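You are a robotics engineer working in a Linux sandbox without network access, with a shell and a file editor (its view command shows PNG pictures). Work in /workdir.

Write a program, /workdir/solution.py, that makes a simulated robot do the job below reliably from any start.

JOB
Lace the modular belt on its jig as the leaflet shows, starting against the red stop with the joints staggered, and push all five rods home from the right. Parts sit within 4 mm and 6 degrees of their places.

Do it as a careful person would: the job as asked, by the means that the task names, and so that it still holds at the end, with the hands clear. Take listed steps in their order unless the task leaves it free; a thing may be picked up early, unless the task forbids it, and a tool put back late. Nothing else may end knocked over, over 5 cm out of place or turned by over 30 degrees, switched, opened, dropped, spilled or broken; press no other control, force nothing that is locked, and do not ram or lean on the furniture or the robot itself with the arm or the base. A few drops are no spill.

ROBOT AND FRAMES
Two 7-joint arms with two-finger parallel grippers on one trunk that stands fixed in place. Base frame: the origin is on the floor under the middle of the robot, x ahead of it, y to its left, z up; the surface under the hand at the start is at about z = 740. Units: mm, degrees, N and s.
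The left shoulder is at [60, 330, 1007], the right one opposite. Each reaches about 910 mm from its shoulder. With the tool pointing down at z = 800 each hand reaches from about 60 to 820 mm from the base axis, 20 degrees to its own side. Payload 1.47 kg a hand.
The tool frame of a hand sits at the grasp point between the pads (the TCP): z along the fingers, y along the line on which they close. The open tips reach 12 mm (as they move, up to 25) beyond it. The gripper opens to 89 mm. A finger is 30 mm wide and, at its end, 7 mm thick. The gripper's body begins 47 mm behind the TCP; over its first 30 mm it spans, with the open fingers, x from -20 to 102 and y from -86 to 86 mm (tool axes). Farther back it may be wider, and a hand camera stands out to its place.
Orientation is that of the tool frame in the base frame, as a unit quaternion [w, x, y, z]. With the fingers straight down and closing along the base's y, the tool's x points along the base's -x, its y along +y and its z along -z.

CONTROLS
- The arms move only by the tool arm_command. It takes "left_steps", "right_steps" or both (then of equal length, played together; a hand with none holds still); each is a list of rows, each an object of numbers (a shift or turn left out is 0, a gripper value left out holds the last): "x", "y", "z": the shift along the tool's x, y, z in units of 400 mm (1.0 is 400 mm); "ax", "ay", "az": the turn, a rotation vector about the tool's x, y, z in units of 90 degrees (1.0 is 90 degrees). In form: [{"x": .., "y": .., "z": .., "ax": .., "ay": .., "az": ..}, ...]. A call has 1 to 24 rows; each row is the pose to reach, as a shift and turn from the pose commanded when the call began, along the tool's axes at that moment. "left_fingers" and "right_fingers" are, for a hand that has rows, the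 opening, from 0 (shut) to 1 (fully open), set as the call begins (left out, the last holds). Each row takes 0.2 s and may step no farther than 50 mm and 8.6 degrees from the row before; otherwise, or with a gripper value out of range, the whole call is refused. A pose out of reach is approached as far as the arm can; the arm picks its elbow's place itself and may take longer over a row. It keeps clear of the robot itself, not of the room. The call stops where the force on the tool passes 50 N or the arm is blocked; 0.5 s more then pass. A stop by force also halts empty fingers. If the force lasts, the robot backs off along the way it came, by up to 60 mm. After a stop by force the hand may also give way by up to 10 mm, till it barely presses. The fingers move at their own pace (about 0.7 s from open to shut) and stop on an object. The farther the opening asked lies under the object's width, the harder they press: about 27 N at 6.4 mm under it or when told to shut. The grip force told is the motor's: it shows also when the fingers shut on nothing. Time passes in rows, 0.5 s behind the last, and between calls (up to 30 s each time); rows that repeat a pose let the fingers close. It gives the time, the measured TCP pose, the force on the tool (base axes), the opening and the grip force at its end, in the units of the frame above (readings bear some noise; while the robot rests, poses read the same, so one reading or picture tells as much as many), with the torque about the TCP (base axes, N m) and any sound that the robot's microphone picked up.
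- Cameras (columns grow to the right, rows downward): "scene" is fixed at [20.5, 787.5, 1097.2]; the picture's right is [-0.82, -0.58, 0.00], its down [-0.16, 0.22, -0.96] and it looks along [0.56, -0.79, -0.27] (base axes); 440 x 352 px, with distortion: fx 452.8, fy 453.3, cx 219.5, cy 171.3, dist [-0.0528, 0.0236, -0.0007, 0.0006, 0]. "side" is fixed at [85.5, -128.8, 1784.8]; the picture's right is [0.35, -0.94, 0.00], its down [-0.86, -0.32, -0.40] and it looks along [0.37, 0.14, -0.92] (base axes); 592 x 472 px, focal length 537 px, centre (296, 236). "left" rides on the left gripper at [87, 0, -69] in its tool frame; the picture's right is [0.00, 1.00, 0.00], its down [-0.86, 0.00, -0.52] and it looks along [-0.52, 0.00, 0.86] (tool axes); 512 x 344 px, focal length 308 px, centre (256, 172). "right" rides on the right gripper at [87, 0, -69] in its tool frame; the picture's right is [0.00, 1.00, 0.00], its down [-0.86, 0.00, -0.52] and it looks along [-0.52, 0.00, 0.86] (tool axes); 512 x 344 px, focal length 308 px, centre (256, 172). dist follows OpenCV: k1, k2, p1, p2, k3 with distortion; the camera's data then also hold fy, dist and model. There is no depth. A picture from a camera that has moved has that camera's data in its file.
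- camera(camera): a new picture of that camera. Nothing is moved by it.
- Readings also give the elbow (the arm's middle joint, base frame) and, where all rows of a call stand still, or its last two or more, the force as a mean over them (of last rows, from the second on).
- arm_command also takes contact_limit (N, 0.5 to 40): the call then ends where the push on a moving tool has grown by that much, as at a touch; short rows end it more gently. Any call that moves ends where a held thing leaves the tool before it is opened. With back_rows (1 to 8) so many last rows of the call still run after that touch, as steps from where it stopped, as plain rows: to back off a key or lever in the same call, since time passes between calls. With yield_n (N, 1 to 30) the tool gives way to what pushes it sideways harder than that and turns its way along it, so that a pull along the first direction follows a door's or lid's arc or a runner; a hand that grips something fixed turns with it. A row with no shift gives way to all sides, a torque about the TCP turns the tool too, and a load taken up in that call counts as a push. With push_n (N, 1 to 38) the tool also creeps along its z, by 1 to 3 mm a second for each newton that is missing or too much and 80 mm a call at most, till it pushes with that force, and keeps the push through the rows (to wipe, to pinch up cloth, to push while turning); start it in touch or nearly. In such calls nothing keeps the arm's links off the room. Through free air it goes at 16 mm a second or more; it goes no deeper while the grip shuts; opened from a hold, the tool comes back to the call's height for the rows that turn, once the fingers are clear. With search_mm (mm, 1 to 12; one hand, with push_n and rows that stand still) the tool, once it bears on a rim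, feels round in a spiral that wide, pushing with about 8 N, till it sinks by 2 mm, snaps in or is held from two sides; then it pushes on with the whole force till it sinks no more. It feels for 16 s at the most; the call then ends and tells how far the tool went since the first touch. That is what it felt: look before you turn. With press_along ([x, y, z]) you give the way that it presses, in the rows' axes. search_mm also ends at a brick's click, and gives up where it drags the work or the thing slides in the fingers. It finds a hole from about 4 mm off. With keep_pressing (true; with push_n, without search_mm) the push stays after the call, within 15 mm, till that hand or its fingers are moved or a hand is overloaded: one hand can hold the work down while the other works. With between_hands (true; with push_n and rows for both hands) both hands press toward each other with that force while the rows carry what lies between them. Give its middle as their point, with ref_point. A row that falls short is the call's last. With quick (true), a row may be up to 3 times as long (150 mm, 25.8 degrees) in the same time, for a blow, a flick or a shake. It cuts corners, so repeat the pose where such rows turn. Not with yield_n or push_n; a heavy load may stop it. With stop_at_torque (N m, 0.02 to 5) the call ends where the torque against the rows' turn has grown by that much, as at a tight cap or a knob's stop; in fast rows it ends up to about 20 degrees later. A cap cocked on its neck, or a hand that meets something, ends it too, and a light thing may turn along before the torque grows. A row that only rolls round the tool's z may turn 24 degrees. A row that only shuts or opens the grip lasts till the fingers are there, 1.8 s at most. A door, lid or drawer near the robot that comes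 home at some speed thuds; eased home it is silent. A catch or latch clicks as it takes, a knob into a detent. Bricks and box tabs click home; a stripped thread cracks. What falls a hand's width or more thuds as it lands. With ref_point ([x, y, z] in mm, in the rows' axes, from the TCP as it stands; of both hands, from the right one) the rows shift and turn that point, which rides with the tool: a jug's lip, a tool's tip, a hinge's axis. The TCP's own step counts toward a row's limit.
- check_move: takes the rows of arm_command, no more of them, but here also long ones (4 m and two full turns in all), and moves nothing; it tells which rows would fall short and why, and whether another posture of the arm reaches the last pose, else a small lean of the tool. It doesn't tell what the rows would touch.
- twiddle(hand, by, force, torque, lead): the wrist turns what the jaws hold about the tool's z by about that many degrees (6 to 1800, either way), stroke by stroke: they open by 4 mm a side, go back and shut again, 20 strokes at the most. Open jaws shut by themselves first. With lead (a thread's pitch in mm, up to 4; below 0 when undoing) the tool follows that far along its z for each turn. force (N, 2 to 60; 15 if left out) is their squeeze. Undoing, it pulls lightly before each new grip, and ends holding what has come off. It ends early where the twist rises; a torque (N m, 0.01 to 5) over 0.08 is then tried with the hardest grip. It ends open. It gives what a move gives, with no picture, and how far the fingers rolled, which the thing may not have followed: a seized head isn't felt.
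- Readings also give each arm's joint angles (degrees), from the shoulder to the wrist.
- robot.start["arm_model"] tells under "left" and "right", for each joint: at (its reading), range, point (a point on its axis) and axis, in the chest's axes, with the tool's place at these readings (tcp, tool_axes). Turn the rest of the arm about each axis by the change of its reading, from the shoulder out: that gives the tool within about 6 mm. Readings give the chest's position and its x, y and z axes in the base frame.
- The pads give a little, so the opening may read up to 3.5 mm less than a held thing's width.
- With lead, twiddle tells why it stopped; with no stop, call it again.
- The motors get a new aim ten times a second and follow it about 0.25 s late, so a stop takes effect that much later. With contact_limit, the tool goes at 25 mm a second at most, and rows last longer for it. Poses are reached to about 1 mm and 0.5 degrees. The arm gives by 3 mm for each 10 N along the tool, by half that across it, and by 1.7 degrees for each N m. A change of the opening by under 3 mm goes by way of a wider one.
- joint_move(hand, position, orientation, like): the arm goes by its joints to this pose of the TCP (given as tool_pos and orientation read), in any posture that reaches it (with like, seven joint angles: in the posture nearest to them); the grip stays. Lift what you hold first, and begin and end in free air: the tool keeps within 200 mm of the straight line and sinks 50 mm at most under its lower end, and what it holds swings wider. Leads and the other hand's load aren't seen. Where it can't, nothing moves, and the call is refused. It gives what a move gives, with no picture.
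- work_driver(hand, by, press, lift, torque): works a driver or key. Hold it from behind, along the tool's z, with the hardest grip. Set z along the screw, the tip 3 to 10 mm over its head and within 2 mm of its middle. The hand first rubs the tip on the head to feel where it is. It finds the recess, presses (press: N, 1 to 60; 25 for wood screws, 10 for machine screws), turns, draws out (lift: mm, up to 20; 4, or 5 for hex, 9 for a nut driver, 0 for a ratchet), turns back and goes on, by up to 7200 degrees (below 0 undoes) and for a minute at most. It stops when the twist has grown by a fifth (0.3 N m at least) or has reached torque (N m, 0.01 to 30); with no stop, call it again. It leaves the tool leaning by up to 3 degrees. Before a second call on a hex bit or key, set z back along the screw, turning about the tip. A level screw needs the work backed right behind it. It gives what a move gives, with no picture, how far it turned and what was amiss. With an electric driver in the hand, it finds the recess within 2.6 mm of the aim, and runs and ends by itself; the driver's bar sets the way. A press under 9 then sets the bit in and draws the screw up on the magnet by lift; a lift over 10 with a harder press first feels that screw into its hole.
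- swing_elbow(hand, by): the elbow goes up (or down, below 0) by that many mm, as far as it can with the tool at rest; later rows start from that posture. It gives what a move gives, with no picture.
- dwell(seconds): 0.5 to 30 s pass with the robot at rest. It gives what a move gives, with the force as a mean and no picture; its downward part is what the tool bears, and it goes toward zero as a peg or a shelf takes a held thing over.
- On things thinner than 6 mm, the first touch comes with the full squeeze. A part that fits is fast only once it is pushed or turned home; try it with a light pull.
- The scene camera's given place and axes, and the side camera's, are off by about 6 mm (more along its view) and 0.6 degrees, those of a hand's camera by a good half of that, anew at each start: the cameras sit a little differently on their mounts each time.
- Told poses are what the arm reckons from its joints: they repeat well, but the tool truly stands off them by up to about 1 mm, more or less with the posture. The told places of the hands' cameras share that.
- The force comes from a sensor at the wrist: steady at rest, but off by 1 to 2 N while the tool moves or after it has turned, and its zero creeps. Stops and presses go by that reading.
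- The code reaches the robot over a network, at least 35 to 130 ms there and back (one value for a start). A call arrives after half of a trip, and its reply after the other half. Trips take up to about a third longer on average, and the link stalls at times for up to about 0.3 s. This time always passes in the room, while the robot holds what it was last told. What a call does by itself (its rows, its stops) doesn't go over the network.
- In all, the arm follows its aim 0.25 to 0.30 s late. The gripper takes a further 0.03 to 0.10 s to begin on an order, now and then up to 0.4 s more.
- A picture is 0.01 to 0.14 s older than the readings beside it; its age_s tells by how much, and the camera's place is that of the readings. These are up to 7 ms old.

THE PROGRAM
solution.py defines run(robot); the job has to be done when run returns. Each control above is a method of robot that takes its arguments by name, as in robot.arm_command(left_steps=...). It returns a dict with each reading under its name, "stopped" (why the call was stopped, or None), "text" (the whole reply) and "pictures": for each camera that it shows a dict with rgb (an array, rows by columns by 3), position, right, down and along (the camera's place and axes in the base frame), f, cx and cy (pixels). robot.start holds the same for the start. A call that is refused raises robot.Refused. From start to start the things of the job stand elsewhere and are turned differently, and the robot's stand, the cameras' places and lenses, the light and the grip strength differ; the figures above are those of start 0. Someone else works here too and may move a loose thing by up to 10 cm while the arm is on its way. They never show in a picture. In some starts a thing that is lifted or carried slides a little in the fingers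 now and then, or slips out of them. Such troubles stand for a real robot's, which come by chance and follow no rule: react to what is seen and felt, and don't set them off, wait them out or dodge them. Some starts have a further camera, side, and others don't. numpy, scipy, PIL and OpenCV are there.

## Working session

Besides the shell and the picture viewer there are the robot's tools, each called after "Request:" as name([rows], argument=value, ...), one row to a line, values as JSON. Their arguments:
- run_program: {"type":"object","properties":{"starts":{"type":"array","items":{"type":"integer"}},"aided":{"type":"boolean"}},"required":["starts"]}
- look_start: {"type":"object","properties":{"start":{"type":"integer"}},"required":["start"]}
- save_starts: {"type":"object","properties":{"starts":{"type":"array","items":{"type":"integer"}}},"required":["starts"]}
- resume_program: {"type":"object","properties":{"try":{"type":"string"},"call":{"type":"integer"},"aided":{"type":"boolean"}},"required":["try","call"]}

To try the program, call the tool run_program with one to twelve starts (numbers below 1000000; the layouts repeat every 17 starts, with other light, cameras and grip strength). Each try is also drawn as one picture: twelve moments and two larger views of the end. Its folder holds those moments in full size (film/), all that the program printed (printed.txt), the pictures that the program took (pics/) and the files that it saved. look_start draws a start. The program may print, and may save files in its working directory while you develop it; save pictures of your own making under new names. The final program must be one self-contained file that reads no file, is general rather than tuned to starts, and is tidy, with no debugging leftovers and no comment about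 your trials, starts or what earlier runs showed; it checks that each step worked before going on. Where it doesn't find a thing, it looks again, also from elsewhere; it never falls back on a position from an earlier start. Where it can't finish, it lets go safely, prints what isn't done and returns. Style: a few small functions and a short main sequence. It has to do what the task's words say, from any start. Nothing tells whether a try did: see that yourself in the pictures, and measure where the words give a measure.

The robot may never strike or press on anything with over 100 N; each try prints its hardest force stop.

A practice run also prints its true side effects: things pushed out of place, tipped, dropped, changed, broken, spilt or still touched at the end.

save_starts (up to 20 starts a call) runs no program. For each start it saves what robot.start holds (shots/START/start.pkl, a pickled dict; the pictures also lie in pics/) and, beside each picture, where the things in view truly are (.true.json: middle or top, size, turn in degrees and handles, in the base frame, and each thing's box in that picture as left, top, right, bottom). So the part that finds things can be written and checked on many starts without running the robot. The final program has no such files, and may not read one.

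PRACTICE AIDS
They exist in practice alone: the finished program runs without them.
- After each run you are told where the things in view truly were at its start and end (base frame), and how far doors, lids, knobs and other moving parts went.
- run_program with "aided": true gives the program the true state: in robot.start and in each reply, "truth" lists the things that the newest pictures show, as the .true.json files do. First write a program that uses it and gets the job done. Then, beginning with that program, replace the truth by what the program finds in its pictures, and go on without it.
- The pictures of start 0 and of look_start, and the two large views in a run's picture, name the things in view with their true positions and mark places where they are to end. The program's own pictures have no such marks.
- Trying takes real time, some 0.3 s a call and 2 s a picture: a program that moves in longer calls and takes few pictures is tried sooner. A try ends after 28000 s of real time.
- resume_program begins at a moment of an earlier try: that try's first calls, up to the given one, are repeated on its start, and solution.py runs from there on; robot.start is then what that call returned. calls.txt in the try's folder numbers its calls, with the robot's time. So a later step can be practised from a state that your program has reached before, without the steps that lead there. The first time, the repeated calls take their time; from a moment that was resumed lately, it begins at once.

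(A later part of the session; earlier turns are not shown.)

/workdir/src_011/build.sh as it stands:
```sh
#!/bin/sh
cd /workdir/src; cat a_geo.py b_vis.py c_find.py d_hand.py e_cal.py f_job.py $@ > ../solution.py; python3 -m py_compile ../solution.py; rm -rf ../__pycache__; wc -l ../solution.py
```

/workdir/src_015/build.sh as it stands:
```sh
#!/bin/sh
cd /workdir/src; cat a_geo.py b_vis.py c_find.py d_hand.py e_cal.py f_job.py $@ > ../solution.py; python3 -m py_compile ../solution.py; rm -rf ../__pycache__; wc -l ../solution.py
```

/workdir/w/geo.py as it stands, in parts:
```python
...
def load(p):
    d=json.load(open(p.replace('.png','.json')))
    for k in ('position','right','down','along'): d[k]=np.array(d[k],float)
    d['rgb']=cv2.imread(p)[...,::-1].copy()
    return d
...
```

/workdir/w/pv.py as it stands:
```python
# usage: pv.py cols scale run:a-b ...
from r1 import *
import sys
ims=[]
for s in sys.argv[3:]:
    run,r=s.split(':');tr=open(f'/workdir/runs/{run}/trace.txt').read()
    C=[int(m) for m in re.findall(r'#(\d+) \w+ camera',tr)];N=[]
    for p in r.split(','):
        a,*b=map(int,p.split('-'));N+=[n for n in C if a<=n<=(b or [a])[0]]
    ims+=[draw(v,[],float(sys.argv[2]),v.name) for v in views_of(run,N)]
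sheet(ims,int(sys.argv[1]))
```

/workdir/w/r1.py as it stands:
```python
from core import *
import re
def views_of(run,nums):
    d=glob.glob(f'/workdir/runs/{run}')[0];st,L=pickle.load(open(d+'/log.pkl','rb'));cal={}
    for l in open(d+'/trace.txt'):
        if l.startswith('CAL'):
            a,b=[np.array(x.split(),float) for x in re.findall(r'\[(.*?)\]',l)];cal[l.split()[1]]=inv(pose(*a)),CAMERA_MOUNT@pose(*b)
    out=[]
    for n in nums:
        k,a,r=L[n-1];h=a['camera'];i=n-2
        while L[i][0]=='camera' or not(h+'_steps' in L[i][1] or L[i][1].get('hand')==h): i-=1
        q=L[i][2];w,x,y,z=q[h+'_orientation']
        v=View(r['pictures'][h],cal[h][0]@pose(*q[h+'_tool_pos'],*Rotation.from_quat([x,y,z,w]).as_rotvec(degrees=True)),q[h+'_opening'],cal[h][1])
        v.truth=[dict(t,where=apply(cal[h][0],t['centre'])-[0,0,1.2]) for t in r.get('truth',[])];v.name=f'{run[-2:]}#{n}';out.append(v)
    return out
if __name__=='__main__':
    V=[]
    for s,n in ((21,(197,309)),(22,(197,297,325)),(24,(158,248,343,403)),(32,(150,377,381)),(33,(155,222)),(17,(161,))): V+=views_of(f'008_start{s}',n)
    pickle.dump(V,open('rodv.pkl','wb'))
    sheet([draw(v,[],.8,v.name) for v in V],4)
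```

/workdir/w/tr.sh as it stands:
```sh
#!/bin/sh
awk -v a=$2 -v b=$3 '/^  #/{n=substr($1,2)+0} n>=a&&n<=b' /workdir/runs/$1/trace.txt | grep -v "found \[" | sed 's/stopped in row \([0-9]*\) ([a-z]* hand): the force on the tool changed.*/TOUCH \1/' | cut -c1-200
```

Request:
run_program(starts=[68,69,70,71,72,73,74,75,76,77], aided=true)

```text
start 68: the program ran to its end; ended at 1145 s after 613 calls; force stops 0; side effects: none; picture: runs/018_start68/film.png
truly, at the start (base frame, mm): long belt module middle [655.0, 327.0, 747.0], turned -52.0 degrees; short belt module middle [416.0, -411.0, 747.0], turned -97.0 degrees; short flight module middle [378.0, 293.0, 760.0], turned -79.0 degrees; long flight module middle [694.0, 129.0, 760.0], turned -75.0 degrees; long belt module middle [580.0, 159.0, 747.0], turned -118.0 degrees; short belt module middle [497.0, -157.0, 747.0], turned -92.0 degrees; short belt module middle [370.0, -209.0, 747.0], turned -80.0 degrees; long belt module middle [465.0, 286.0, 747.0], turned -84.0 degrees; long flight module middle [545.0, 312.0, 760.0], turned -84.0 degrees; short flight module middle [365.0, 200.0, 760.0], turned -82.0 degrees; short belt module middle [382.0, 128.0, 747.0], turned -95.0 degrees; long belt module middle [477.0, 156.0, 747.0], turned -104.0 degrees; hinge rod middle [466.0, -321.0, 757.0], turned 180.0 degrees; hinge rod middle [506.0, -321.0, 757.0], turned 180.0 degrees; hinge rod middle [546.0, -321.0, 757.0], turned 180.0 degrees; hinge rod middle [586.0, -321.0, 757.0], turned 180.0 degrees
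truly, at the end (base frame, mm): long belt module middle [422.0, -43.0, 777.0], turned -89.0 degrees; short belt module middle [422.0, 29.0, 777.0], turned -90.0 degrees; short flight module middle [460.0, -67.0, 789.0], turned -90.0 degrees; long flight module middle [573.0, -43.0, 790.0], turned -90.0 degrees; long belt module middle [610.0, 5.0, 777.0], turned -90.0 degrees; short belt module middle [535.0, -67.0, 777.0], turned -90.0 degrees; short belt module middle [497.0, 29.0, 777.0], turned -90.0 degrees; long belt module middle [498.0, -43.0, 777.0], turned -90.0 degrees; long flight module middle [459.0, 5.0, 790.0], turned -90.0 degrees; short flight module middle [573.0, 29.0, 790.0], turned -90.0 degrees; short belt module middle [610.0, -67.0, 777.0], turned -90.0 degrees; long belt module middle [535.0, 5.0, 777.0], turned -90.0 degrees; hinge rod middle [479.0, -23.0, 777.0], turned -180.0 degrees; hinge rod middle [517.0, -23.0, 777.0], turned -180.0 degrees; hinge rod middle [554.0, -23.0, 777.0], turned 180.0 degrees; hinge rod middle [592.0, -23.0, 777.0], turned 180.0 degrees

start 69: the program ran to its end; ended at 1160 s after 642 calls; force stops 0; side effects: none; picture: runs/018_start69/film.png
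truly, at the start (base frame, mm): long belt module middle [671.0, 294.0, 747.0], turned -90.0 degrees; short belt module middle [396.0, -406.0, 747.0], turned -89.0 degrees; short flight module middle [347.0, 335.0, 760.0], turned -91.0 degrees; long flight module middle [662.0, 154.0, 760.0], turned -117.0 degrees; long belt module middle [560.0, 102.0, 747.0], turned -80.0 degrees; short belt module middle [465.0, -154.0, 747.0], turned -83.0 degrees; short belt module middle [357.0, -176.0, 747.0], turned -87.0 degrees; long belt module middle [459.0, 326.0, 747.0], turned -92.0 degrees; long flight module middle [546.0, 277.0, 760.0], turned -77.0 degrees; short flight module middle [441.0, 228.0, 760.0], turned -92.0 degrees; short belt module middle [357.0, 113.0, 747.0], turned -118.0 degrees; long belt module middle [459.0, 107.0, 747.0], turned -85.0 degrees; hinge rod middle [466.0, -321.0, 757.0], turned 180.0 degrees; hinge rod middle [506.0, -321.0, 757.0], turned 180.0 degrees; hinge rod middle [546.0, -321.0, 757.0], turned 180.0 degrees; hinge rod middle [586.0, -321.0, 757.0], turned 180.0 degrees
truly, at the end (base frame, mm): long belt module middle [422.0, -43.0, 777.0], turned -89.0 degrees; short belt module middle [422.0, 29.0, 777.0], turned -90.0 degrees; short flight module middle [460.0, -67.0, 790.0], turned -90.0 degrees; long flight module middle [573.0, -43.0, 790.0], turned -90.0 degrees; long belt module middle [610.0, 5.0, 777.0], turned -90.0 degrees; short belt module middle [535.0, -67.0, 777.0], turned -90.0 degrees; short belt module middle [497.0, 29.0, 777.0], turned -90.0 degrees; long belt module middle [498.0, -43.0, 777.0], turned -90.0 degrees; long flight module middle [460.0, 5.0, 790.0], turned -90.0 degrees; short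 flight module middle [573.0, 29.0, 790.0], turned -90.0 degrees; short belt module middle [610.0, -67.0, 777.0], turned -90.0 degrees; long belt module middle [535.0, 5.0, 777.0], turned -90.0 degrees; hinge rod middle [479.0, -23.0, 777.0], turned -180.0 degrees; hinge rod middle [516.0, -23.0, 777.0], turned -180.0 degrees; hinge rod middle [554.0, -23.0, 777.0], turned -180.0 degrees; hinge rod middle [591.0, -23.0, 777.0], turned -180.0 degrees

start 70: the program ran to its end; ended at 1277 s after 676 calls; force stops 0; side effects: none; picture: runs/018_start70/film.png
truly, at the start (base frame, mm): long belt module middle [644.0, 322.0, 747.0], turned -100.0 degrees; short belt module middle [401.0, -397.0, 747.0], turned -69.0 degrees; short flight module middle [375.0, 319.0, 760.0], turned -91.0 degrees; long flight module middle [658.0, 171.0, 760.0], turned -81.0 degrees; long belt module middle [556.0, 139.0, 747.0], turned -96.0 degrees; short belt module middle [352.0, -292.0, 747.0], turned -96.0 degrees; short belt module middle [489.0, -167.0, 747.0], turned -65.0 degrees; long belt module middle [460.0, 273.0, 747.0], turned -96.0 degrees; long flight module middle [563.0, 336.0, 760.0], turned -93.0 degrees; short flight module middle [363.0, 244.0, 760.0], turned -89.0 degrees; short belt module middle [378.0, 131.0, 747.0], turned -95.0 degrees; long belt module middle [462.0, 109.0, 747.0], turned -88.0 degrees; hinge rod middle [466.0, -321.0, 757.0], turned 180.0 degrees; hinge rod middle [506.0, -321.0, 757.0], turned 180.0 degrees; hinge rod middle [546.0, -321.0, 757.0], turned 180.0 degrees; hinge rod middle [586.0, -321.0, 757.0], turned 180.0 degrees
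truly, at the end (base frame, mm): long belt module middle [422.0, -43.0, 777.0], turned -90.0 degrees; short belt module middle [422.0, 29.0, 777.0], turned -90.0 degrees; short flight module middle [460.0, -67.0, 790.0], turned -90.0 degrees; long flight module middle [573.0, -43.0, 790.0], turned -90.0 degrees; long belt module middle [610.0, 5.0, 777.0], turned -90.0 degrees; short belt module middle [497.0, 29.0, 777.0], turned -90.0 degrees; short belt module middle [535.0, -67.0, 777.0], turned 90.0 degrees; long belt module middle [497.0, -43.0, 777.0], turned -90.0 degrees; long flight module middle [459.0, 5.0, 790.0], turned -90.0 degrees; short flight module middle [573.0, 29.0, 790.0], turned -90.0 degrees; short belt module middle [610.0, -67.0, 777.0], turned -90.0 degrees; long belt module middle [535.0, 5.0, 777.0], turned 90.0 degrees; hinge rod middle [478.0, -23.0, 777.0], turned -180.0 degrees; hinge rod middle [516.0, -23.0, 777.0], turned -180.0 degrees; hinge rod middle [554.0, -23.0, 777.0], turned 180.0 degrees; hinge rod middle [591.0, -23.0, 777.0], turned -180.0 degrees

start 71: the program ran to its end; ended at 1229 s after 673 calls; force stops 0; side effects: none; picture: runs/018_start71/film.png
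truly, at the start (base frame, mm): long belt module middle [638.0, 256.0, 747.0], turned -67.0 degrees; short belt module middle [385.0, -353.0, 747.0], turned -95.0 degrees; short flight module middle [369.0, 316.0, 760.0], turned -69.0 degrees; long flight module middle [668.0, 134.0, 760.0], turned -88.0 degrees; long belt module middle [540.0, 117.0, 747.0], turned -88.0 degrees; short belt module middle [469.0, -172.0, 747.0], turned -85.0 degrees; short belt module middle [392.0, -191.0, 747.0], turned -79.0 degrees; long belt module middle [466.0, 320.0, 747.0], turned -93.0 degrees; long flight module middle [543.0, 275.0, 760.0], turned -98.0 degrees; short flight module middle [369.0, 243.0, 760.0], turned -87.0 degrees; short belt module middle [368.0, 119.0, 747.0], turned -68.0 degrees; long belt module middle [458.0, 185.0, 747.0], turned -84.0 degrees; hinge rod middle [466.0, -321.0, 757.0], turned 180.0 degrees; hinge rod middle [506.0, -321.0, 757.0], turned 180.0 degrees; hinge rod middle [546.0, -321.0, 757.0], turned 180.0 degrees; hinge rod middle [586.0, -321.0, 757.0], turned 180.0 degrees
truly, at the end (base frame, mm): long belt module middle [498.0, -43.0, 777.0], turned -90.0 degrees; short belt module middle [422.0, 29.0, 777.0], turned -90.0 degrees; short flight module middle [460.0, -67.0, 790.0], turned -90.0 degrees; long flight module middle [573.0, -43.0, 790.0], turned -90.0 degrees; long belt module middle [610.0, 5.0, 777.0], turned -90.0 degrees; short belt module middle [535.0, -67.0, 777.0], turned -90.0 degrees; short belt module middle [497.0, 29.0, 777.0], turned -90.0 degrees; long belt module middle [422.0, -43.0, 777.0], turned -90.0 degrees; long flight module middle [460.0, 5.0, 790.0], turned -90.0 degrees; short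 flight module middle [573.0, 29.0, 790.0], turned 90.0 degrees; short belt module middle [610.0, -67.0, 777.0], turned -90.0 degrees; long belt module middle [535.0, 5.0, 777.0], turned -90.0 degrees; hinge rod middle [479.0, -23.0, 777.0], turned 0.0 degrees; hinge rod middle [517.0, -23.0, 777.0], turned -180.0 degrees; hinge rod middle [554.0, -23.0, 777.0], turned -180.0 degrees; hinge rod middle [591.0, -23.0, 777.0], turned -180.0 degrees

start 72: the program ran to its end; ended at 1448 s after 791 calls; force stops 0; side effects: none; picture: runs/018_start72/film.png
truly, at the start (base frame, mm): long belt module middle [654.0, 319.0, 747.0], turned -63.0 degrees; short belt module middle [388.0, -341.0, 747.0], turned -68.0 degrees; short flight module middle [359.0, 336.0, 760.0], turned -119.0 degrees; long flight module middle [638.0, 161.0, 760.0], turned -113.0 degrees; long belt module middle [550.0, 167.0, 747.0], turned -86.0 degrees; short belt module middle [364.0, -260.0, 747.0], turned -86.0 degrees; short belt module middle [470.0, -132.0, 747.0], turned -116.0 degrees; long belt module middle [463.0, 321.0, 747.0], turned -95.0 degrees; long flight module middle [549.0, 319.0, 760.0], turned -107.0 degrees; short flight module middle [356.0, 212.0, 760.0], turned -86.0 degrees; short belt module middle [356.0, 143.0, 747.0], turned -91.0 degrees; long belt module middle [459.0, 181.0, 747.0], turned -100.0 degrees; hinge rod middle [466.0, -321.0, 757.0], turned 180.0 degrees; hinge rod middle [506.0, -321.0, 757.0], turned 180.0 degrees; hinge rod middle [546.0, -321.0, 757.0], turned 180.0 degrees; hinge rod middle [586.0, -321.0, 757.0], turned 180.0 degrees
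truly, at the end (base frame, mm): long belt module middle [422.0, -43.0, 777.0], turned -89.0 degrees; short belt module middle [421.0, 29.0, 777.0], turned -90.0 degrees; short flight module middle [460.0, -67.0, 789.0], turned -90.0 degrees; long flight module middle [573.0, -43.0, 790.0], turned -90.0 degrees; long belt module middle [610.0, 5.0, 777.0], turned -90.0 degrees; short belt module middle [497.0, 29.0, 777.0], turned 90.0 degrees; short belt module middle [535.0, -67.0, 777.0], turned -90.0 degrees; long belt module middle [498.0, -43.0, 777.0], turned 90.0 degrees; long flight module middle [459.0, 5.0, 790.0], turned -90.0 degrees; short flight module middle [573.0, 29.0, 790.0], turned -90.0 degrees; short belt module middle [610.0, -67.0, 777.0], turned -90.0 degrees; long belt module middle [535.0, 5.0, 777.0], turned -90.0 degrees; hinge rod middle [479.0, -23.0, 777.0], turned 0.0 degrees; hinge rod middle [517.0, -23.0, 777.0], turned -180.0 degrees; hinge rod middle [554.0, -23.0, 777.0], turned 180.0 degrees; hinge rod middle [592.0, -23.0, 777.0], turned 0.0 degrees

start 73: the program ran to its end; ended at 1181 s after 605 calls; force stops 0; side effects: none; picture: runs/018_start73/film.png
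truly, at the start (base frame, mm): long belt module middle [725.0, 277.0, 747.0], turned -88.0 degrees; short belt module middle [363.0, -352.0, 747.0], turned -90.0 degrees; short flight module middle [351.0, 325.0, 760.0], turned -103.0 degrees; long flight module middle [692.0, 77.0, 760.0], turned -90.0 degrees; long belt module middle [576.0, 157.0, 747.0], turned -67.0 degrees; short belt module middle [380.0, -261.0, 747.0], turned -95.0 degrees; short belt module middle [436.0, -148.0, 747.0], turned -79.0 degrees; long belt module middle [455.0, 289.0, 747.0], turned -88.0 degrees; long flight module middle [552.0, 297.0, 760.0], turned -77.0 degrees; short flight module middle [352.0, 226.0, 760.0], turned -99.0 degrees; short belt module middle [356.0, 125.0, 747.0], turned -92.0 degrees; long belt module middle [455.0, 134.0, 747.0], turned -99.0 degrees; hinge rod middle [466.0, -321.0, 757.0], turned 180.0 degrees; hinge rod middle [506.0, -321.0, 757.0], turned 180.0 degrees; hinge rod middle [546.0, -321.0, 757.0], turned 180.0 degrees; hinge rod middle [586.0, -321.0, 757.0], turned 180.0 degrees
truly, at the end (base frame, mm): long belt module middle [421.0, -43.0, 777.0], turned -90.0 degrees; short belt module middle [421.0, 29.0, 777.0], turned -90.0 degrees; short flight module middle [460.0, -67.0, 790.0], turned -90.0 degrees; long flight module middle [459.0, 5.0, 790.0], turned -90.0 degrees; long belt module middle [610.0, 5.0, 777.0], turned -90.0 degrees; short belt module middle [497.0, 29.0, 777.0], turned -90.0 degrees; short belt module middle [535.0, -67.0, 777.0], turned -90.0 degrees; long belt module middle [498.0, -43.0, 777.0], turned -90.0 degrees; long flight module middle [573.0, -43.0, 790.0], turned -90.0 degrees; short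 flight module middle [573.0, 29.0, 790.0], turned -90.0 degrees; long belt module middle [535.0, 5.0, 777.0], turned -90.0 degrees; hinge rod middle [478.0, -23.0, 777.0], turned -180.0 degrees; hinge rod middle [516.0, -23.0, 777.0], turned 180.0 degrees; hinge rod middle [554.0, -23.0, 777.0], turned 180.0 degrees; hinge rod middle [591.0, -23.0, 777.0], turned -180.0 degrees; hinge rod middle [440.0, -23.0, 777.0], turned 0.0 degrees

start 74: the program ran to its end; ended at 1242 s after 681 calls; force stops 0; side effects: none; picture: runs/018_start74/film.png
truly, at the start (base frame, mm): long belt module middle [640.0, 332.0, 747.0], turned -108.0 degrees; short belt module middle [387.0, -371.0, 747.0], turned -83.0 degrees; short flight module middle [356.0, 308.0, 760.0], turned -109.0 degrees; long flight module middle [640.0, 172.0, 760.0], turned -86.0 degrees; long belt module middle [548.0, 119.0, 747.0], turned -84.0 degrees; short belt module middle [481.0, -144.0, 747.0], turned -57.0 degrees; short belt module middle [357.0, -211.0, 747.0], turned -93.0 degrees; long belt module middle [464.0, 278.0, 747.0], turned -88.0 degrees; long flight module middle [547.0, 289.0, 760.0], turned -101.0 degrees; short flight module middle [361.0, 224.0, 760.0], turned -86.0 degrees; short belt module middle [366.0, 139.0, 747.0], turned -82.0 degrees; long belt module middle [468.0, 137.0, 747.0], turned -83.0 degrees; hinge rod middle [466.0, -321.0, 757.0], turned 180.0 degrees; hinge rod middle [506.0, -321.0, 757.0], turned 180.0 degrees; hinge rod middle [546.0, -321.0, 757.0], turned 180.0 degrees; hinge rod middle [586.0, -321.0, 757.0], turned 180.0 degrees
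truly, at the end (base frame, mm): long belt module middle [421.0, -43.0, 777.0], turned -90.0 degrees; short belt module middle [421.0, 29.0, 777.0], turned -90.0 degrees; short flight module middle [459.0, -67.0, 789.0], turned -90.0 degrees; long flight module middle [573.0, -43.0, 790.0], turned -90.0 degrees; long belt module middle [610.0, 5.0, 777.0], turned -90.0 degrees; short belt module middle [535.0, -67.0, 777.0], turned -90.0 degrees; short belt module middle [497.0, 29.0, 777.0], turned -90.0 degrees; long belt module middle [498.0, -43.0, 777.0], turned -90.0 degrees; long flight module middle [459.0, 5.0, 790.0], turned -90.0 degrees; short flight module middle [573.0, 29.0, 790.0], turned -90.0 degrees; short belt module middle [610.0, -67.0, 777.0], turned -90.0 degrees; long belt module middle [535.0, 5.0, 777.0], turned -90.0 degrees; hinge rod middle [478.0, -23.0, 777.0], turned 180.0 degrees; hinge rod middle [516.0, -23.0, 777.0], turned -180.0 degrees; hinge rod middle [554.0, -23.0, 777.0], turned -180.0 degrees; hinge rod middle [592.0, -23.0, 777.0], turned -180.0 degrees

start 75: the program ran to its end; ended at 1408 s after 734 calls; force stops 1, the hardest at 50 N; side effects: none; picture: runs/018_start75/film.png
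truly, at the start (base frame, mm): long belt module middle [666.0, 247.0, 747.0], turned -99.0 degrees; short belt module middle [393.0, -385.0, 747.0], turned -100.0 degrees; short flight module middle [455.0, 224.0, 760.0], turned -85.0 degrees; long flight module middle [648.0, 117.0, 760.0], turned -52.0 degrees; long belt module middle [544.0, 161.0, 747.0], turned -91.0 degrees; short belt module middle [370.0, -284.0, 747.0], turned -81.0 degrees; short belt module middle [491.0, -191.0, 747.0], turned -115.0 degrees; long belt module middle [461.0, 322.0, 747.0], turned -81.0 degrees; long flight module middle [547.0, 284.0, 760.0], turned -85.0 degrees; short flight module middle [360.0, 240.0, 760.0], turned -108.0 degrees; short belt module middle [370.0, 130.0, 747.0], turned -76.0 degrees; long belt module middle [458.0, 110.0, 747.0], turned -103.0 degrees; hinge rod middle [466.0, -321.0, 757.0], turned 180.0 degrees; hinge rod middle [506.0, -321.0, 757.0], turned 180.0 degrees; hinge rod middle [546.0, -321.0, 757.0], turned 180.0 degrees; hinge rod middle [586.0, -321.0, 757.0], turned 180.0 degrees
truly, at the end (base frame, mm): long belt module middle [498.0, -43.0, 777.0], turned -90.0 degrees; short belt module middle [422.0, 29.0, 777.0], turned 90.0 degrees; short flight module middle [573.0, 29.0, 790.0], turned -90.0 degrees; long flight module middle [573.0, -43.0, 790.0], turned -90.0 degrees; long belt module middle [535.0, 4.0, 777.0], turned -90.0 degrees; short belt module middle [498.0, 29.0, 777.0], turned -90.0 degrees; short belt module middle [535.0, -67.0, 777.0], turned -90.0 degrees; long belt module middle [422.0, -43.0, 777.0], turned -89.0 degrees; long flight module middle [460.0, 5.0, 790.0], turned -90.0 degrees; short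 flight module middle [460.0, -67.0, 790.0], turned -90.0 degrees; short belt module middle [610.0, -67.0, 777.0], turned -90.0 degrees; long belt module middle [610.0, 5.0, 777.0], turned -90.0 degrees; hinge rod middle [479.0, -23.0, 777.0], turned 0.0 degrees; hinge rod middle [517.0, -23.0, 777.0], turned 180.0 degrees; hinge rod middle [554.0, -23.0, 777.0], turned 180.0 degrees; hinge rod middle [592.0, -23.0, 777.0], turned 0.0 degrees

start 76: the program ran to its end; ended at 1234 s after 637 calls; force stops 0; side effects: none; picture: runs/018_start76/film.png
truly, at the start (base frame, mm): long belt module middle [630.0, 325.0, 747.0], turned -109.0 degrees; short belt module middle [411.0, -414.0, 747.0], turned -78.0 degrees; short flight module middle [357.0, 328.0, 760.0], turned -63.0 degrees; long flight module middle [619.0, 168.0, 760.0], turned -90.0 degrees; long belt module middle [546.0, 117.0, 747.0], turned -83.0 degrees; short belt module middle [390.0, -305.0, 747.0], turned -88.0 degrees; short belt module middle [395.0, -220.0, 747.0], turned -113.0 degrees; long belt module middle [470.0, 287.0, 747.0], turned -89.0 degrees; long flight module middle [541.0, 283.0, 760.0], turned -93.0 degrees; short flight module middle [352.0, 224.0, 760.0], turned -94.0 degrees; short belt module middle [369.0, 118.0, 747.0], turned -103.0 degrees; long belt module middle [456.0, 148.0, 747.0], turned -86.0 degrees; hinge rod middle [466.0, -321.0, 757.0], turned 180.0 degrees; hinge rod middle [506.0, -321.0, 757.0], turned 180.0 degrees; hinge rod middle [546.0, -321.0, 757.0], turned 180.0 degrees; hinge rod middle [586.0, -321.0, 757.0], turned 180.0 degrees
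truly, at the end (base frame, mm): long belt module middle [422.0, -43.0, 777.0], turned -89.0 degrees; short belt module middle [422.0, 29.0, 777.0], turned -90.0 degrees; short flight module middle [460.0, -67.0, 790.0], turned -90.0 degrees; long flight module middle [573.0, -43.0, 790.0], turned -90.0 degrees; long belt module middle [610.0, 5.0, 777.0], turned -90.0 degrees; short belt module middle [497.0, 29.0, 777.0], turned -90.0 degrees; short belt module middle [535.0, -67.0, 777.0], turned -90.0 degrees; long belt module middle [498.0, -43.0, 777.0], turned -90.0 degrees; long flight module middle [460.0, 5.0, 790.0], turned -90.0 degrees; short flight module middle [573.0, 29.0, 790.0], turned 90.0 degrees; short belt module middle [610.0, -67.0, 777.0], turned -90.0 degrees; long belt module middle [535.0, 5.0, 777.0], turned -90.0 degrees; hinge rod middle [479.0, -23.0, 777.0], turned -180.0 degrees; hinge rod middle [516.0, -23.0, 777.0], turned -180.0 degrees; hinge rod middle [554.0, -23.0, 777.0], turned -180.0 degrees; hinge rod middle [592.0, -23.0, 777.0], turned -180.0 degrees

start 77: the program ran to its end; ended at 1440 s after 693 calls; force stops 0; side effects: none; picture: runs/018_start77/film.png
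truly, at the start (base frame, mm): long belt module middle [661.0, 296.0, 747.0], turned -64.0 degrees; short belt module middle [355.0, -387.0, 747.0], turned -85.0 degrees; short flight module middle [381.0, 325.0, 760.0], turned -85.0 degrees; long flight module middle [638.0, 135.0, 760.0], turned -90.0 degrees; long belt module middle [547.0, 139.0, 747.0], turned -74.0 degrees; short belt module middle [495.0, -157.0, 747.0], turned -113.0 degrees; short belt module middle [386.0, -234.0, 747.0], turned -77.0 degrees; long belt module middle [452.0, 279.0, 747.0], turned -91.0 degrees; long flight module middle [547.0, 310.0, 760.0], turned -103.0 degrees; short flight module middle [351.0, 244.0, 760.0], turned -87.0 degrees; short belt module middle [382.0, 138.0, 747.0], turned -88.0 degrees; long belt module middle [460.0, 156.0, 747.0], turned -83.0 degrees; hinge rod middle [466.0, -321.0, 757.0], turned 180.0 degrees; hinge rod middle [506.0, -321.0, 757.0], turned 180.0 degrees; hinge rod middle [546.0, -321.0, 757.0], turned 180.0 degrees; hinge rod middle [586.0, -321.0, 757.0], turned 180.0 degrees
truly, at the end (base frame, mm): long belt module middle [421.0, -43.0, 777.0], turned -90.0 degrees; short belt module middle [422.0, 29.0, 777.0], turned -90.0 degrees; short flight module middle [459.0, -67.0, 790.0], turned 90.0 degrees; long flight module middle [573.0, -43.0, 790.0], turned -90.0 degrees; long belt module middle [610.0, 5.0, 777.0], turned -90.0 degrees; short belt module middle [535.0, -67.0, 777.0], turned -90.0 degrees; short belt module middle [497.0, 29.0, 777.0], turned -90.0 degrees; long belt module middle [497.0, -43.0, 777.0], turned -90.0 degrees; long flight module middle [459.0, 5.0, 790.0], turned -90.0 degrees; short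 flight module middle [573.0, 29.0, 790.0], turned -90.0 degrees; short belt module middle [610.0, -67.0, 777.0], turned -90.0 degrees; long belt module middle [535.0, 5.0, 777.0], turned -90.0 degrees; hinge rod middle [478.0, -23.0, 777.0], turned 180.0 degrees; hinge rod middle [516.0, -23.0, 777.0], turned -180.0 degrees; hinge rod middle [554.0, -23.0, 777.0], turned -180.0 degrees; hinge rod middle [592.0, -23.0, 777.0], turned -180.0 degrees
```

```bash
cd /workdir/w; cp -r ../src ../src_018; python3 seq.py 018 | grep -E "==|TIP|nopick|LAY|notake|noslide|slip" | cut -c1-260; grep -n -i "stopped\|passed" ../runs/018_start75/trace.txt | grep -v "force on the tool changed" | cut -c1-250
```

```text
== 018_start68 
== 018_start69 
  sf: A1#80 L[-212,245,-8]t0 nocarry A1#94 !slip L[-255,266,-8]t0 nocarry A1#106 ok
== 018_start70 
  lb: A1#202 L[-134,140,-14]t24 nocarry A1#217 nopick A1#224 nopick A1#231 TIP A1#248 ok
  sb: A1#273 L[-131,-132,-23]t180 nocarry A1#288t179 TIP A1#305t179 TIP A1#321 ok
== 018_start71 
  sf: A1#95 L[-221,239,-5]t93 nocarry A1#110t93 TIP A1#125 ok
  sb: A1#562 nopick A2#573 L[-246,-270,-22]t0 nocarry A1#587 ok
== 018_start72 
  sf: A1#94 L[-233,168,-9]t0 nocarry A1#109 nopick A1#116 nopick A1#123 TIP A1#140 ok
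  r: A1#312 L[-118,-237,-16]t81 nocarry nothrea A1#327 LAY A2#341 ok
  sb: A1#359 L[-254,-149,-22]t180 nocarry A1#374t179 TIP A1#389t179 TIP A1#407 ok
  lb: A2#433 L[-162,337,-23]t0 nocarry A1#447 !slip L[-149,334,-23]t0 nocarry A1#459 nopick A1#466 nopick A1#473 TIP A1#490 ok
  lb: A1#690 !slip L[23,342,-22]t0 nocarry A1#704 ok
  r: A1#731 nocarry nothrea A1#746 nopick A1#753 nopick A1#760 LAY A2#774 ok
== 018_start73 
  sb: A1#281 L[-192,28,8]t0 nocarry A1#297 nopick A2#304 ok
== 018_start74 
  lf: A1#134 L[-115,39,27]t8 nocarry A1#151t8 !slip L[-114,40,27]t8 nocarry A1#164t8 !slip L[-114,41,27]t8 nocarry A1#177t8 TIP A1#194 ok
== 018_start75 
  sf: A1#454 L[-242,35,21]t0 nocarry A1#469 nopick A1#476 nopick A1#483 TIP A1#501 ok
  sb: A1#560 L[-302,-131,-22]t180 nocarry A1#575t179 TIP A1#593t179 TIP A1#610 ok
  r: A1#674 nocarry nothrea A1#689 nopick A1#696 nopick A1#703 LAY A2#717 ok
== 018_start76 
  sf: A1#96 L[-223,133,-2]t23 nocarry A1#111t23 TIP A1#126 ok
  lb: A2#363 !slip L[-169,307,-22]t0 nocarry A1#377 ok
== 018_start77 
  sf: A1#443 L[-226,167,-10]t180 nocarry A1#460t180 TIP A2#478t179 TIP A2#499t129 TIP A2#517t129 TIP A1#536 ok
182:  #107 carry 215.9 l [523.0, 23.7, 814.6] F [0.4, -0.1, 0.5] o 4.0 stops so far: 1, the hardest at 50 N stopped in row 1 (left hand): the force on the tool passed its limit at 50 N (the readings are from after the 
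```

```bash
cd /workdir/w; ./tr.sh 018_start75 93 116 | cut -c1-200; python3 pv.py 3 0.8 018_start75:95-112
```

```text
  #93 slide_in camera left
    track jig [0.1  0.15 0.13 0.   0.   0.  ] m0.65 True
    track long belt [-27.47  24.78   0.49   0.18  -0.01  -0.01] m0.81 True
    track short belt [-27.59 -46.89   1.44  -0.03   0.22  -0.2 ] m0.78 True
  AIMS at [-1.27  0.32] front [-1.27  0.25] aims [-0.05 -0.05] [array([-1.17, -0.04])]
SLIDE_IN True short belt [-27.59 -46.89   1.44  -0.03   0.22  -0.2 ] m0.78
  #94 seat 192.3 l [581.9, -72.5, 800.2] F [-0.1, 0.1, 0.3] o 15.6
  #95 seat 193.7 l [582.5, -72.5, 843.9] F [0.2, 0.4, 0.0] o 15.6
  #96 approach 197.1 l [455.2, 224.7, 876.4] F [0.0, -0.4, -0.2] o 88.8
  #97 approach camera left
APPROACH left short flight [-182.55  243.68  -29.93    0.      0.      5.28] m0.84
  #98 pick 200.4 l [455.2, 224.5, 876.4] F [0.4, 0.0, 0.1] o 62.0
  #99 pick 204.6 l [455.9, 223.8, 795.6] F [0.2, 0.1, 0.0] o 62.0
  #100 pick camera left
    fit_module True short flight [-182.61  243.46  -29.52    0.      0.      5.32] m0.82
  #101 take 207.4 l [455.1, 223.3, 764.1] F [0.1, -0.3, -0.1] o 62.0
  #102 take 209.1 l [455.1, 223.3, 764.0] F [0.0, -0.6, -0.2] o 52.0
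PICK True short flight [-182.61  243.46  -29.52    0.      0.      5.32] m0.82
  #103 carry 210.3 l [455.2, 223.3, 774.5] F [0.0, 0.1, 0.0] o 52.0
  #104 carry 211.5 l [455.2, 223.9, 814.3] F [0.0, 0.4, 0.0] o 52.0
  #105 carry 213.5 l [511.2, 55.7, 814.2] F [-0.2, 0.5, -0.1] o 52.0
  #106 carry 214.7 l [521.5, 25.3, 810.4] F [0.3, 0.0, 0.1] o 66.0
  #107 carry 215.9 l [523.0, 23.7, 814.6] F [0.4, -0.1, 0.5] o 4.0 stops so far: 1, the hardest at 50 N stopped in row 1 (left hand): the force on the tool passed its limit at 50 N (the readings are f
DROPPED at [-127.3    75.58   45.61] fraction 0.85
  #108 carry 216.9 l [522.4, 23.6, 814.8] F [0.0, 0.1, 0.6] o 4.0 stops so far: 1, the hardest at 50 N
  #109 let_go 217.9 l [522.6, 23.4, 814.7] F [-0.2, 0.4, 0.4] o 4.0 stops so far: 1, the hardest at 50 N TOUCH 2
  #110 let_go 219.3 l [522.6, 23.3, 814.8] F [0.1, -0.1, -0.2] o 12.0 stops so far: 1, the hardest at 50 N
  #111 seek 220.8 l [521.7, 26.3, 875.8] F [-0.2, 0.0, -0.1] o 88.8 stops so far: 1, the hardest at 50 N
  #112 seek camera left
    tumbled ['short flight [-113.65   68.3     9.97    0.27   36.41 -175.83] m0.84']
SEEK True short flight [-113.65   68.3     9.97    0.27   36.41 -175.83] m0.82
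LANDED short flight module [-114.   61.   28.] yaw -90.0 tilt 22
CARRY False short flight [-113.65   68.3     9.97    0.27   36.41 -175.83] m0.82
SET_DOWN False short flight [-113.65   68.3     9.97    0.27   36.41 -175.83] m0.82
  #113 approach 234.3 l [524.6, 41.1, 876.0] F [0.3, 0.1, -0.2] o 88.8 stops so far: 1, the hardest at 50 N
  #114 approach camera left
    tumbled ['short flight [-113.93   67.74   10.23   20.99    0.27    0.24] m0.89']
APPROACH left short flight [-113.93   67.74   10.23   20.99    0.27    0.24] m0.89
  #115 pick 245.7 l [524.5, 28.2, 876.1] F [0.1, 0.2, -0.2] o 62.0 stops so far: 1, the hardest at 50 N
  #116 pick 248.3 l [524.3, 27.9, 831.8] F [0.2, 0.1, 0.1] o 62.0 stops so far: 1, the hardest at 50 N
```

View /workdir/w/m.png

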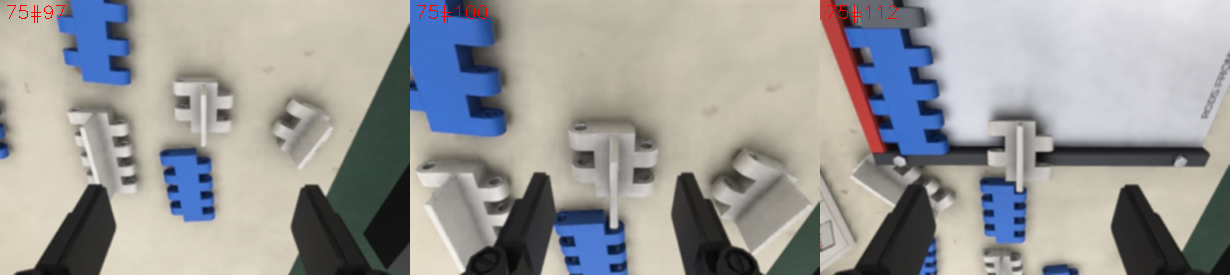

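Request:
save_starts(starts=[300,301,302,303,304,305,306,307,308,309,310,311,312,313,314,315,316,317,318,319])

```text
shots/300: start.pkl, pics/000_scene.true.json, pics/000_right.true.json, pics/000_left.true.json, pics/000_side.true.json
shots/301: start.pkl, pics/000_scene.true.json, pics/000_right.true.json, pics/000_left.true.json, pics/000_side.true.json
shots/302: start.pkl, pics/000_scene.true.json, pics/000_right.true.json, pics/000_left.true.json, pics/000_side.true.json
shots/303: start.pkl, pics/000_scene.true.json, pics/000_right.true.json, pics/000_left.true.json, pics/000_side.true.json
shots/304: start.pkl, pics/000_scene.true.json, pics/000_right.true.json, pics/000_left.true.json, pics/000_side.true.json
shots/305: start.pkl, pics/000_scene.true.json, pics/000_right.true.json, pics/000_left.true.json, pics/000_side.true.json
shots/306: start.pkl, pics/000_scene.true.json, pics/000_right.true.json, pics/000_left.true.json, pics/000_side.true.json
shots/307: start.pkl, pics/000_scene.true.json, pics/000_right.true.json, pics/000_left.true.json, pics/000_side.true.json
shots/308: start.pkl, pics/000_scene.true.json, pics/000_right.true.json, pics/000_left.true.json, pics/000_side.true.json
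shots/309: start.pkl, pics/000_scene.true.json, pics/000_right.true.json, pics/000_left.true.json, pics/000_side.true.json
shots/310: start.pkl, pics/000_scene.true.json, pics/000_right.true.json, pics/000_left.true.json, pics/000_side.true.json
shots/311: start.pkl, pics/000_scene.true.json, pics/000_right.true.json, pics/000_left.true.json, pics/000_side.true.json
shots/312: start.pkl, pics/000_scene.true.json, pics/000_right.true.json, pics/000_left.true.json, pics/000_side.true.json
shots/313: start.pkl, pics/000_scene.true.json, pics/000_right.true.json, pics/000_left.true.json, pics/000_side.true.json
shots/314: start.pkl, pics/000_scene.true.json, pics/000_right.true.json, pics/000_left.true.json, pics/000_side.true.json
shots/315: start.pkl, pics/000_scene.true.json, pics/000_right.true.json, pics/000_left.true.json, pics/000_side.true.json
shots/316: start.pkl, pics/000_scene.true.json, pics/000_right.true.json, pics/000_left.true.json, pics/000_side.true.json
shots/317: start.pkl, pics/000_scene.true.json, pics/000_right.true.json, pics/000_left.true.json, pics/000_side.true.json
shots/318: start.pkl, pics/000_scene.true.json, pics/000_right.true.json, pics/000_left.true.json, pics/000_side.true.json
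shots/319: start.pkl, pics/000_scene.true.json, pics/000_right.true.json, pics/000_left.true.json, pics/000_side.true.json
```

Request:
save_starts(starts=[320,321,322,323,324,325,326,327,328,329,330,331,332,333,334,335,336,337,338,339])

```text
shots/320: start.pkl, pics/000_scene.true.json, pics/000_right.true.json, pics/000_left.true.json, pics/000_side.true.json
shots/321: start.pkl, pics/000_scene.true.json, pics/000_right.true.json, pics/000_left.true.json, pics/000_side.true.json
shots/322: start.pkl, pics/000_scene.true.json, pics/000_right.true.json, pics/000_left.true.json, pics/000_side.true.json
shots/323: start.pkl, pics/000_scene.true.json, pics/000_right.true.json, pics/000_left.true.json, pics/000_side.true.json
shots/324: start.pkl, pics/000_scene.true.json, pics/000_right.true.json, pics/000_left.true.json, pics/000_side.true.json
shots/325: start.pkl, pics/000_scene.true.json, pics/000_right.true.json, pics/000_left.true.json, pics/000_side.true.json
shots/326: start.pkl, pics/000_scene.true.json, pics/000_right.true.json, pics/000_left.true.json, pics/000_side.true.json
shots/327: start.pkl, pics/000_scene.true.json, pics/000_right.true.json, pics/000_left.true.json, pics/000_side.true.json
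shots/328: start.pkl, pics/000_scene.true.json, pics/000_right.true.json, pics/000_left.true.json, pics/000_side.true.json
shots/329: start.pkl, pics/000_scene.true.json, pics/000_right.true.json, pics/000_left.true.json, pics/000_side.true.json
shots/330: start.pkl, pics/000_scene.true.json, pics/000_right.true.json, pics/000_left.true.json, pics/000_side.true.json
shots/331: start.pkl, pics/000_scene.true.json, pics/000_right.true.json, pics/000_left.true.json, pics/000_side.true.json
shots/332: start.pkl, pics/000_scene.true.json, pics/000_right.true.json, pics/000_left.true.json, pics/000_side.true.json
shots/333: start.pkl, pics/000_scene.true.json, pics/000_right.true.json, pics/000_left.true.json, pics/000_side.true.json
shots/334: start.pkl, pics/000_scene.true.json, pics/000_right.true.json, pics/000_left.true.json, pics/000_side.true.json
shots/335: start.pkl, pics/000_scene.true.json, pics/000_right.true.json, pics/000_left.true.json, pics/000_side.true.json
shots/336: start.pkl, pics/000_scene.true.json, pics/000_right.true.json, pics/000_left.true.json, pics/000_side.true.json
shots/337: start.pkl, pics/000_scene.true.json, pics/000_right.true.json, pics/000_left.true.json, pics/000_side.true.json
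shots/338: start.pkl, pics/000_scene.true.json, pics/000_right.true.json, pics/000_left.true.json, pics/000_side.true.json
shots/339: start.pkl, pics/000_scene.true.json, pics/000_right.true.json, pics/000_left.true.json, pics/000_side.true.json
```

Request:
save_starts(starts=[340,341,342,343,344,345,346,347,348,349,350,351,352,353,354,355,356,357,358,359])

```text
shots/340: start.pkl, pics/000_scene.true.json, pics/000_right.true.json, pics/000_left.true.json, pics/000_side.true.json
shots/341: start.pkl, pics/000_scene.true.json, pics/000_right.true.json, pics/000_left.true.json, pics/000_side.true.json
shots/342: start.pkl, pics/000_scene.true.json, pics/000_right.true.json, pics/000_left.true.json, pics/000_side.true.json
shots/343: start.pkl, pics/000_scene.true.json, pics/000_right.true.json, pics/000_left.true.json, pics/000_side.true.json
shots/344: start.pkl, pics/000_scene.true.json, pics/000_right.true.json, pics/000_left.true.json, pics/000_side.true.json
shots/345: start.pkl, pics/000_scene.true.json, pics/000_right.true.json, pics/000_left.true.json, pics/000_side.true.json
shots/346: start.pkl, pics/000_scene.true.json, pics/000_right.true.json, pics/000_left.true.json, pics/000_side.true.json
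shots/347: start.pkl, pics/000_scene.true.json, pics/000_right.true.json, pics/000_left.true.json, pics/000_side.true.json
shots/348: start.pkl, pics/000_scene.true.json, pics/000_right.true.json, pics/000_left.true.json, pics/000_side.true.json
shots/349: start.pkl, pics/000_scene.true.json, pics/000_right.true.json, pics/000_left.true.json, pics/000_side.true.json
shots/350: start.pkl, pics/000_scene.true.json, pics/000_right.true.json, pics/000_left.true.json, pics/000_side.true.json
shots/351: start.pkl, pics/000_scene.true.json, pics/000_right.true.json, pics/000_left.true.json, pics/000_side.true.json
shots/352: start.pkl, pics/000_scene.true.json, pics/000_right.true.json, pics/000_left.true.json, pics/000_side.true.json
shots/353: start.pkl, pics/000_scene.true.json, pics/000_right.true.json, pics/000_left.true.json, pics/000_side.true.json
shots/354: start.pkl, pics/000_scene.true.json, pics/000_right.true.json, pics/000_left.true.json, pics/000_side.true.json
shots/355: start.pkl, pics/000_scene.true.json, pics/000_right.true.json, pics/000_left.true.json, pics/000_side.true.json
shots/356: start.pkl, pics/000_scene.true.json, pics/000_right.true.json, pics/000_left.true.json, pics/000_side.true.json
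shots/357: start.pkl, pics/000_scene.true.json, pics/000_right.true.json, pics/000_left.true.json, pics/000_side.true.json
shots/358: start.pkl, pics/000_scene.true.json, pics/000_right.true.json, pics/000_left.true.json, pics/000_side.true.json
shots/359: start.pkl, pics/000_scene.true.json, pics/000_right.true.json, pics/000_left.true.json, pics/000_side.true.json
```

Request:
save_starts(starts=[360,361,362,363,364,365,366,367,368,369,370,371,372,373,374,375,376,377,378,379])

```text
shots/360: start.pkl, pics/000_scene.true.json, pics/000_right.true.json, pics/000_left.true.json, pics/000_side.true.json
shots/361: start.pkl, pics/000_scene.true.json, pics/000_right.true.json, pics/000_left.true.json, pics/000_side.true.json
shots/362: start.pkl, pics/000_scene.true.json, pics/000_right.true.json, pics/000_left.true.json, pics/000_side.true.json
shots/363: start.pkl, pics/000_scene.true.json, pics/000_right.true.json, pics/000_left.true.json, pics/000_side.true.json
shots/364: start.pkl, pics/000_scene.true.json, pics/000_right.true.json, pics/000_left.true.json, pics/000_side.true.json
shots/365: start.pkl, pics/000_scene.true.json, pics/000_right.true.json, pics/000_left.true.json, pics/000_side.true.json
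shots/366: start.pkl, pics/000_scene.true.json, pics/000_right.true.json, pics/000_left.true.json, pics/000_side.true.json
shots/367: start.pkl, pics/000_scene.true.json, pics/000_right.true.json, pics/000_left.true.json, pics/000_side.true.json
shots/368: start.pkl, pics/000_scene.true.json, pics/000_right.true.json, pics/000_left.true.json, pics/000_side.true.json
shots/369: start.pkl, pics/000_scene.true.json, pics/000_right.true.json, pics/000_left.true.json, pics/000_side.true.json
shots/370: start.pkl, pics/000_scene.true.json, pics/000_right.true.json, pics/000_left.true.json, pics/000_side.true.json
shots/371: start.pkl, pics/000_scene.true.json, pics/000_right.true.json, pics/000_left.true.json, pics/000_side.true.json
shots/372: start.pkl, pics/000_scene.true.json, pics/000_right.true.json, pics/000_left.true.json, pics/000_side.true.json
shots/373: start.pkl, pics/000_scene.true.json, pics/000_right.true.json, pics/000_left.true.json, pics/000_side.true.json
shots/374: start.pkl, pics/000_scene.true.json, pics/000_right.true.json, pics/000_left.true.json, pics/000_side.true.json
shots/375: start.pkl, pics/000_scene.true.json, pics/000_right.true.json, pics/000_left.true.json, pics/000_side.true.json
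shots/376: start.pkl, pics/000_scene.true.json, pics/000_right.true.json, pics/000_left.true.json, pics/000_side.true.json
shots/377: start.pkl, pics/000_scene.true.json, pics/000_right.true.json, pics/000_left.true.json, pics/000_side.true.json
shots/378: start.pkl, pics/000_scene.true.json, pics/000_right.true.json, pics/000_left.true.json, pics/000_side.true.json
shots/379: start.pkl, pics/000_scene.true.json, pics/000_right.true.json, pics/000_left.true.json, pics/000_side.true.json
```

Request:
save_starts(starts=[380,381,382,383,384,385,386,387,388,389,390,391,392,393,394,395,396,397,398,399])

```text
shots/380: start.pkl, pics/000_scene.true.json, pics/000_right.true.json, pics/000_left.true.json, pics/000_side.true.json
shots/381: start.pkl, pics/000_scene.true.json, pics/000_right.true.json, pics/000_left.true.json, pics/000_side.true.json
shots/382: start.pkl, pics/000_scene.true.json, pics/000_right.true.json, pics/000_left.true.json, pics/000_side.true.json
shots/383: start.pkl, pics/000_scene.true.json, pics/000_right.true.json, pics/000_left.true.json, pics/000_side.true.json
shots/384: start.pkl, pics/000_scene.true.json, pics/000_right.true.json, pics/000_left.true.json, pics/000_side.true.json
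shots/385: start.pkl, pics/000_scene.true.json, pics/000_right.true.json, pics/000_left.true.json, pics/000_side.true.json
shots/386: start.pkl, pics/000_scene.true.json, pics/000_right.true.json, pics/000_left.true.json, pics/000_side.true.json
shots/387: start.pkl, pics/000_scene.true.json, pics/000_right.true.json, pics/000_left.true.json, pics/000_side.true.json
shots/388: start.pkl, pics/000_scene.true.json, pics/000_right.true.json, pics/000_left.true.json, pics/000_side.true.json
shots/389: start.pkl, pics/000_scene.true.json, pics/000_right.true.json, pics/000_left.true.json, pics/000_side.true.json
shots/390: start.pkl, pics/000_scene.true.json, pics/000_right.true.json, pics/000_left.true.json, pics/000_side.true.json
shots/391: start.pkl, pics/000_scene.true.json, pics/000_right.true.json, pics/000_left.true.json, pics/000_side.true.json
shots/392: start.pkl, pics/000_scene.true.json, pics/000_right.true.json, pics/000_left.true.json, pics/000_side.true.json
shots/393: start.pkl, pics/000_scene.true.json, pics/000_right.true.json, pics/000_left.true.json, pics/000_side.true.json
shots/394: start.pkl, pics/000_scene.true.json, pics/000_right.true.json, pics/000_left.true.json, pics/000_side.true.json
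shots/395: start.pkl, pics/000_scene.true.json, pics/000_right.true.json, pics/000_left.true.json, pics/000_side.true.json
shots/396: start.pkl, pics/000_scene.true.json, pics/000_right.true.json, pics/000_left.true.json, pics/000_side.true.json
shots/397: start.pkl, pics/000_scene.true.json, pics/000_right.true.json, pics/000_left.true.json, pics/000_side.true.json
shots/398: start.pkl, pics/000_scene.true.json, pics/000_right.true.json, pics/000_left.true.json, pics/000_side.true.json
shots/399: start.pkl, pics/000_scene.true.json, pics/000_right.true.json, pics/000_left.true.json, pics/000_side.true.json
```

```bash
cd /workdir/w; cat > ext.py <<'EOF'
import pickle,glob,numpy as np,cv2
R=[]
for d in glob.glob('/workdir/shots/*'):
    n=int(d.split('/')[-1])
    if n<100: continue
    st=pickle.load(open(d+'/start.pkl','rb'))
    for c in ('left','right'):
        p=st['pictures'][c]; im=np.asarray(p['rgb'],np.float32)
        g=im.mean(2); m=g>np.percentile(g,55)
        col=np.median(im[m],0)
        hp=g-cv2.GaussianBlur(g,(0,0),2); noise=np.median(abs(hp[m]))/col.mean()*100
        s=cv2.GaussianBlur(g,(0,0),0.5); gr=np.hypot(cv2.Sobel(s,5,1,0),cv2.Sobel(s,5,0,1))/8
        sharp=np.percentile(gr[230:],99.7)/col.mean()
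        R.append((n,c,col.mean(),col[0]/col[2],col[1]/np.sqrt(col[0]*col[2]),noise,sharp,p['f'],(im.min(2)>250).mean()))
names=['bright','r/b','green','noise','sharp','f','blown']
for c in ('left','right'):
  for i,nm in enumerate(names):
    S=sorted([r for r in R if r[1]==c],key=lambda r:r[2+i])
    print(c,nm,'low',[(r[0],round(float(r[2+i]),2)) for r in S[:3]],'med',round(float(S[len(S)//2][2+i]),2),'high',[(r[0],round(float(r[2+i]),2)) for r in S[-3:]])
EOF
python3 ext.py
```

```text
left bright low [(386, 139.33), (120, 164.67), (100, 169.33)] med 207.67 high [(394, 247.67), (360, 248.33), (328, 254.67)]
left r/b low [(307, 0.93), (115, 0.99), (311, 0.99)] med 1.13 high [(342, 1.29), (349, 1.31), (312, 1.32)]
left green low [(340, 1.0), (328, 1.0), (337, 1.0)] med 1.03 high [(133, 1.06), (332, 1.06), (311, 1.06)]
left noise low [(328, 0.11), (355, 0.21), (129, 0.21)] med 0.42 high [(387, 0.86), (318, 0.91), (120, 1.01)]
left sharp low [(389, 0.23), (134, 0.23), (378, 0.25)] med 0.34 high [(364, 0.44), (316, 0.45), (331, 0.46)]
left f low [(308, 307.6), (138, 307.6), (396, 307.6)] med 307.6 high [(397, 307.6), (312, 307.6), (391, 307.6)]
left blown low [(308, 0.0), (134, 0.0), (399, 0.0)] med 0.0 high [(355, 0.14), (360, 0.14), (328, 0.3)]
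right bright low [(116, 154.67), (100, 157.33), (125, 180.33)] med 203.33 high [(305, 248.67), (340, 251.0), (356, 255.0)]
right r/b low [(375, 0.99), (356, 1.0), (362, 1.0)] med 1.16 high [(130, 1.29), (109, 1.29), (103, 1.31)]
right green low [(356, 1.0), (337, 1.0), (138, 1.0)] med 1.03 high [(111, 1.05), (351, 1.05), (365, 1.06)]
right noise low [(340, 0.16), (305, 0.17), (329, 0.21)] med 0.43 high [(369, 0.81), (331, 0.82), (314, 0.94)]
right sharp low [(316, 0.24), (373, 0.25), (101, 0.26)] med 0.35 high [(347, 0.45), (125, 0.46), (308, 0.46)]
right f low [(308, 307.6), (138, 307.6), (396, 307.6)] med 307.6 high [(397, 307.6), (312, 307.6), (391, 307.6)]
right blown low [(396, 0.0), (399, 0.0), (108, 0.0)] med 0.0 high [(305, 0.09), (340, 0.13), (356, 0.54)]
```

```bash
cd /workdir/src; ./build.sh dev.py
```

```text
1317 ../solution.py
```

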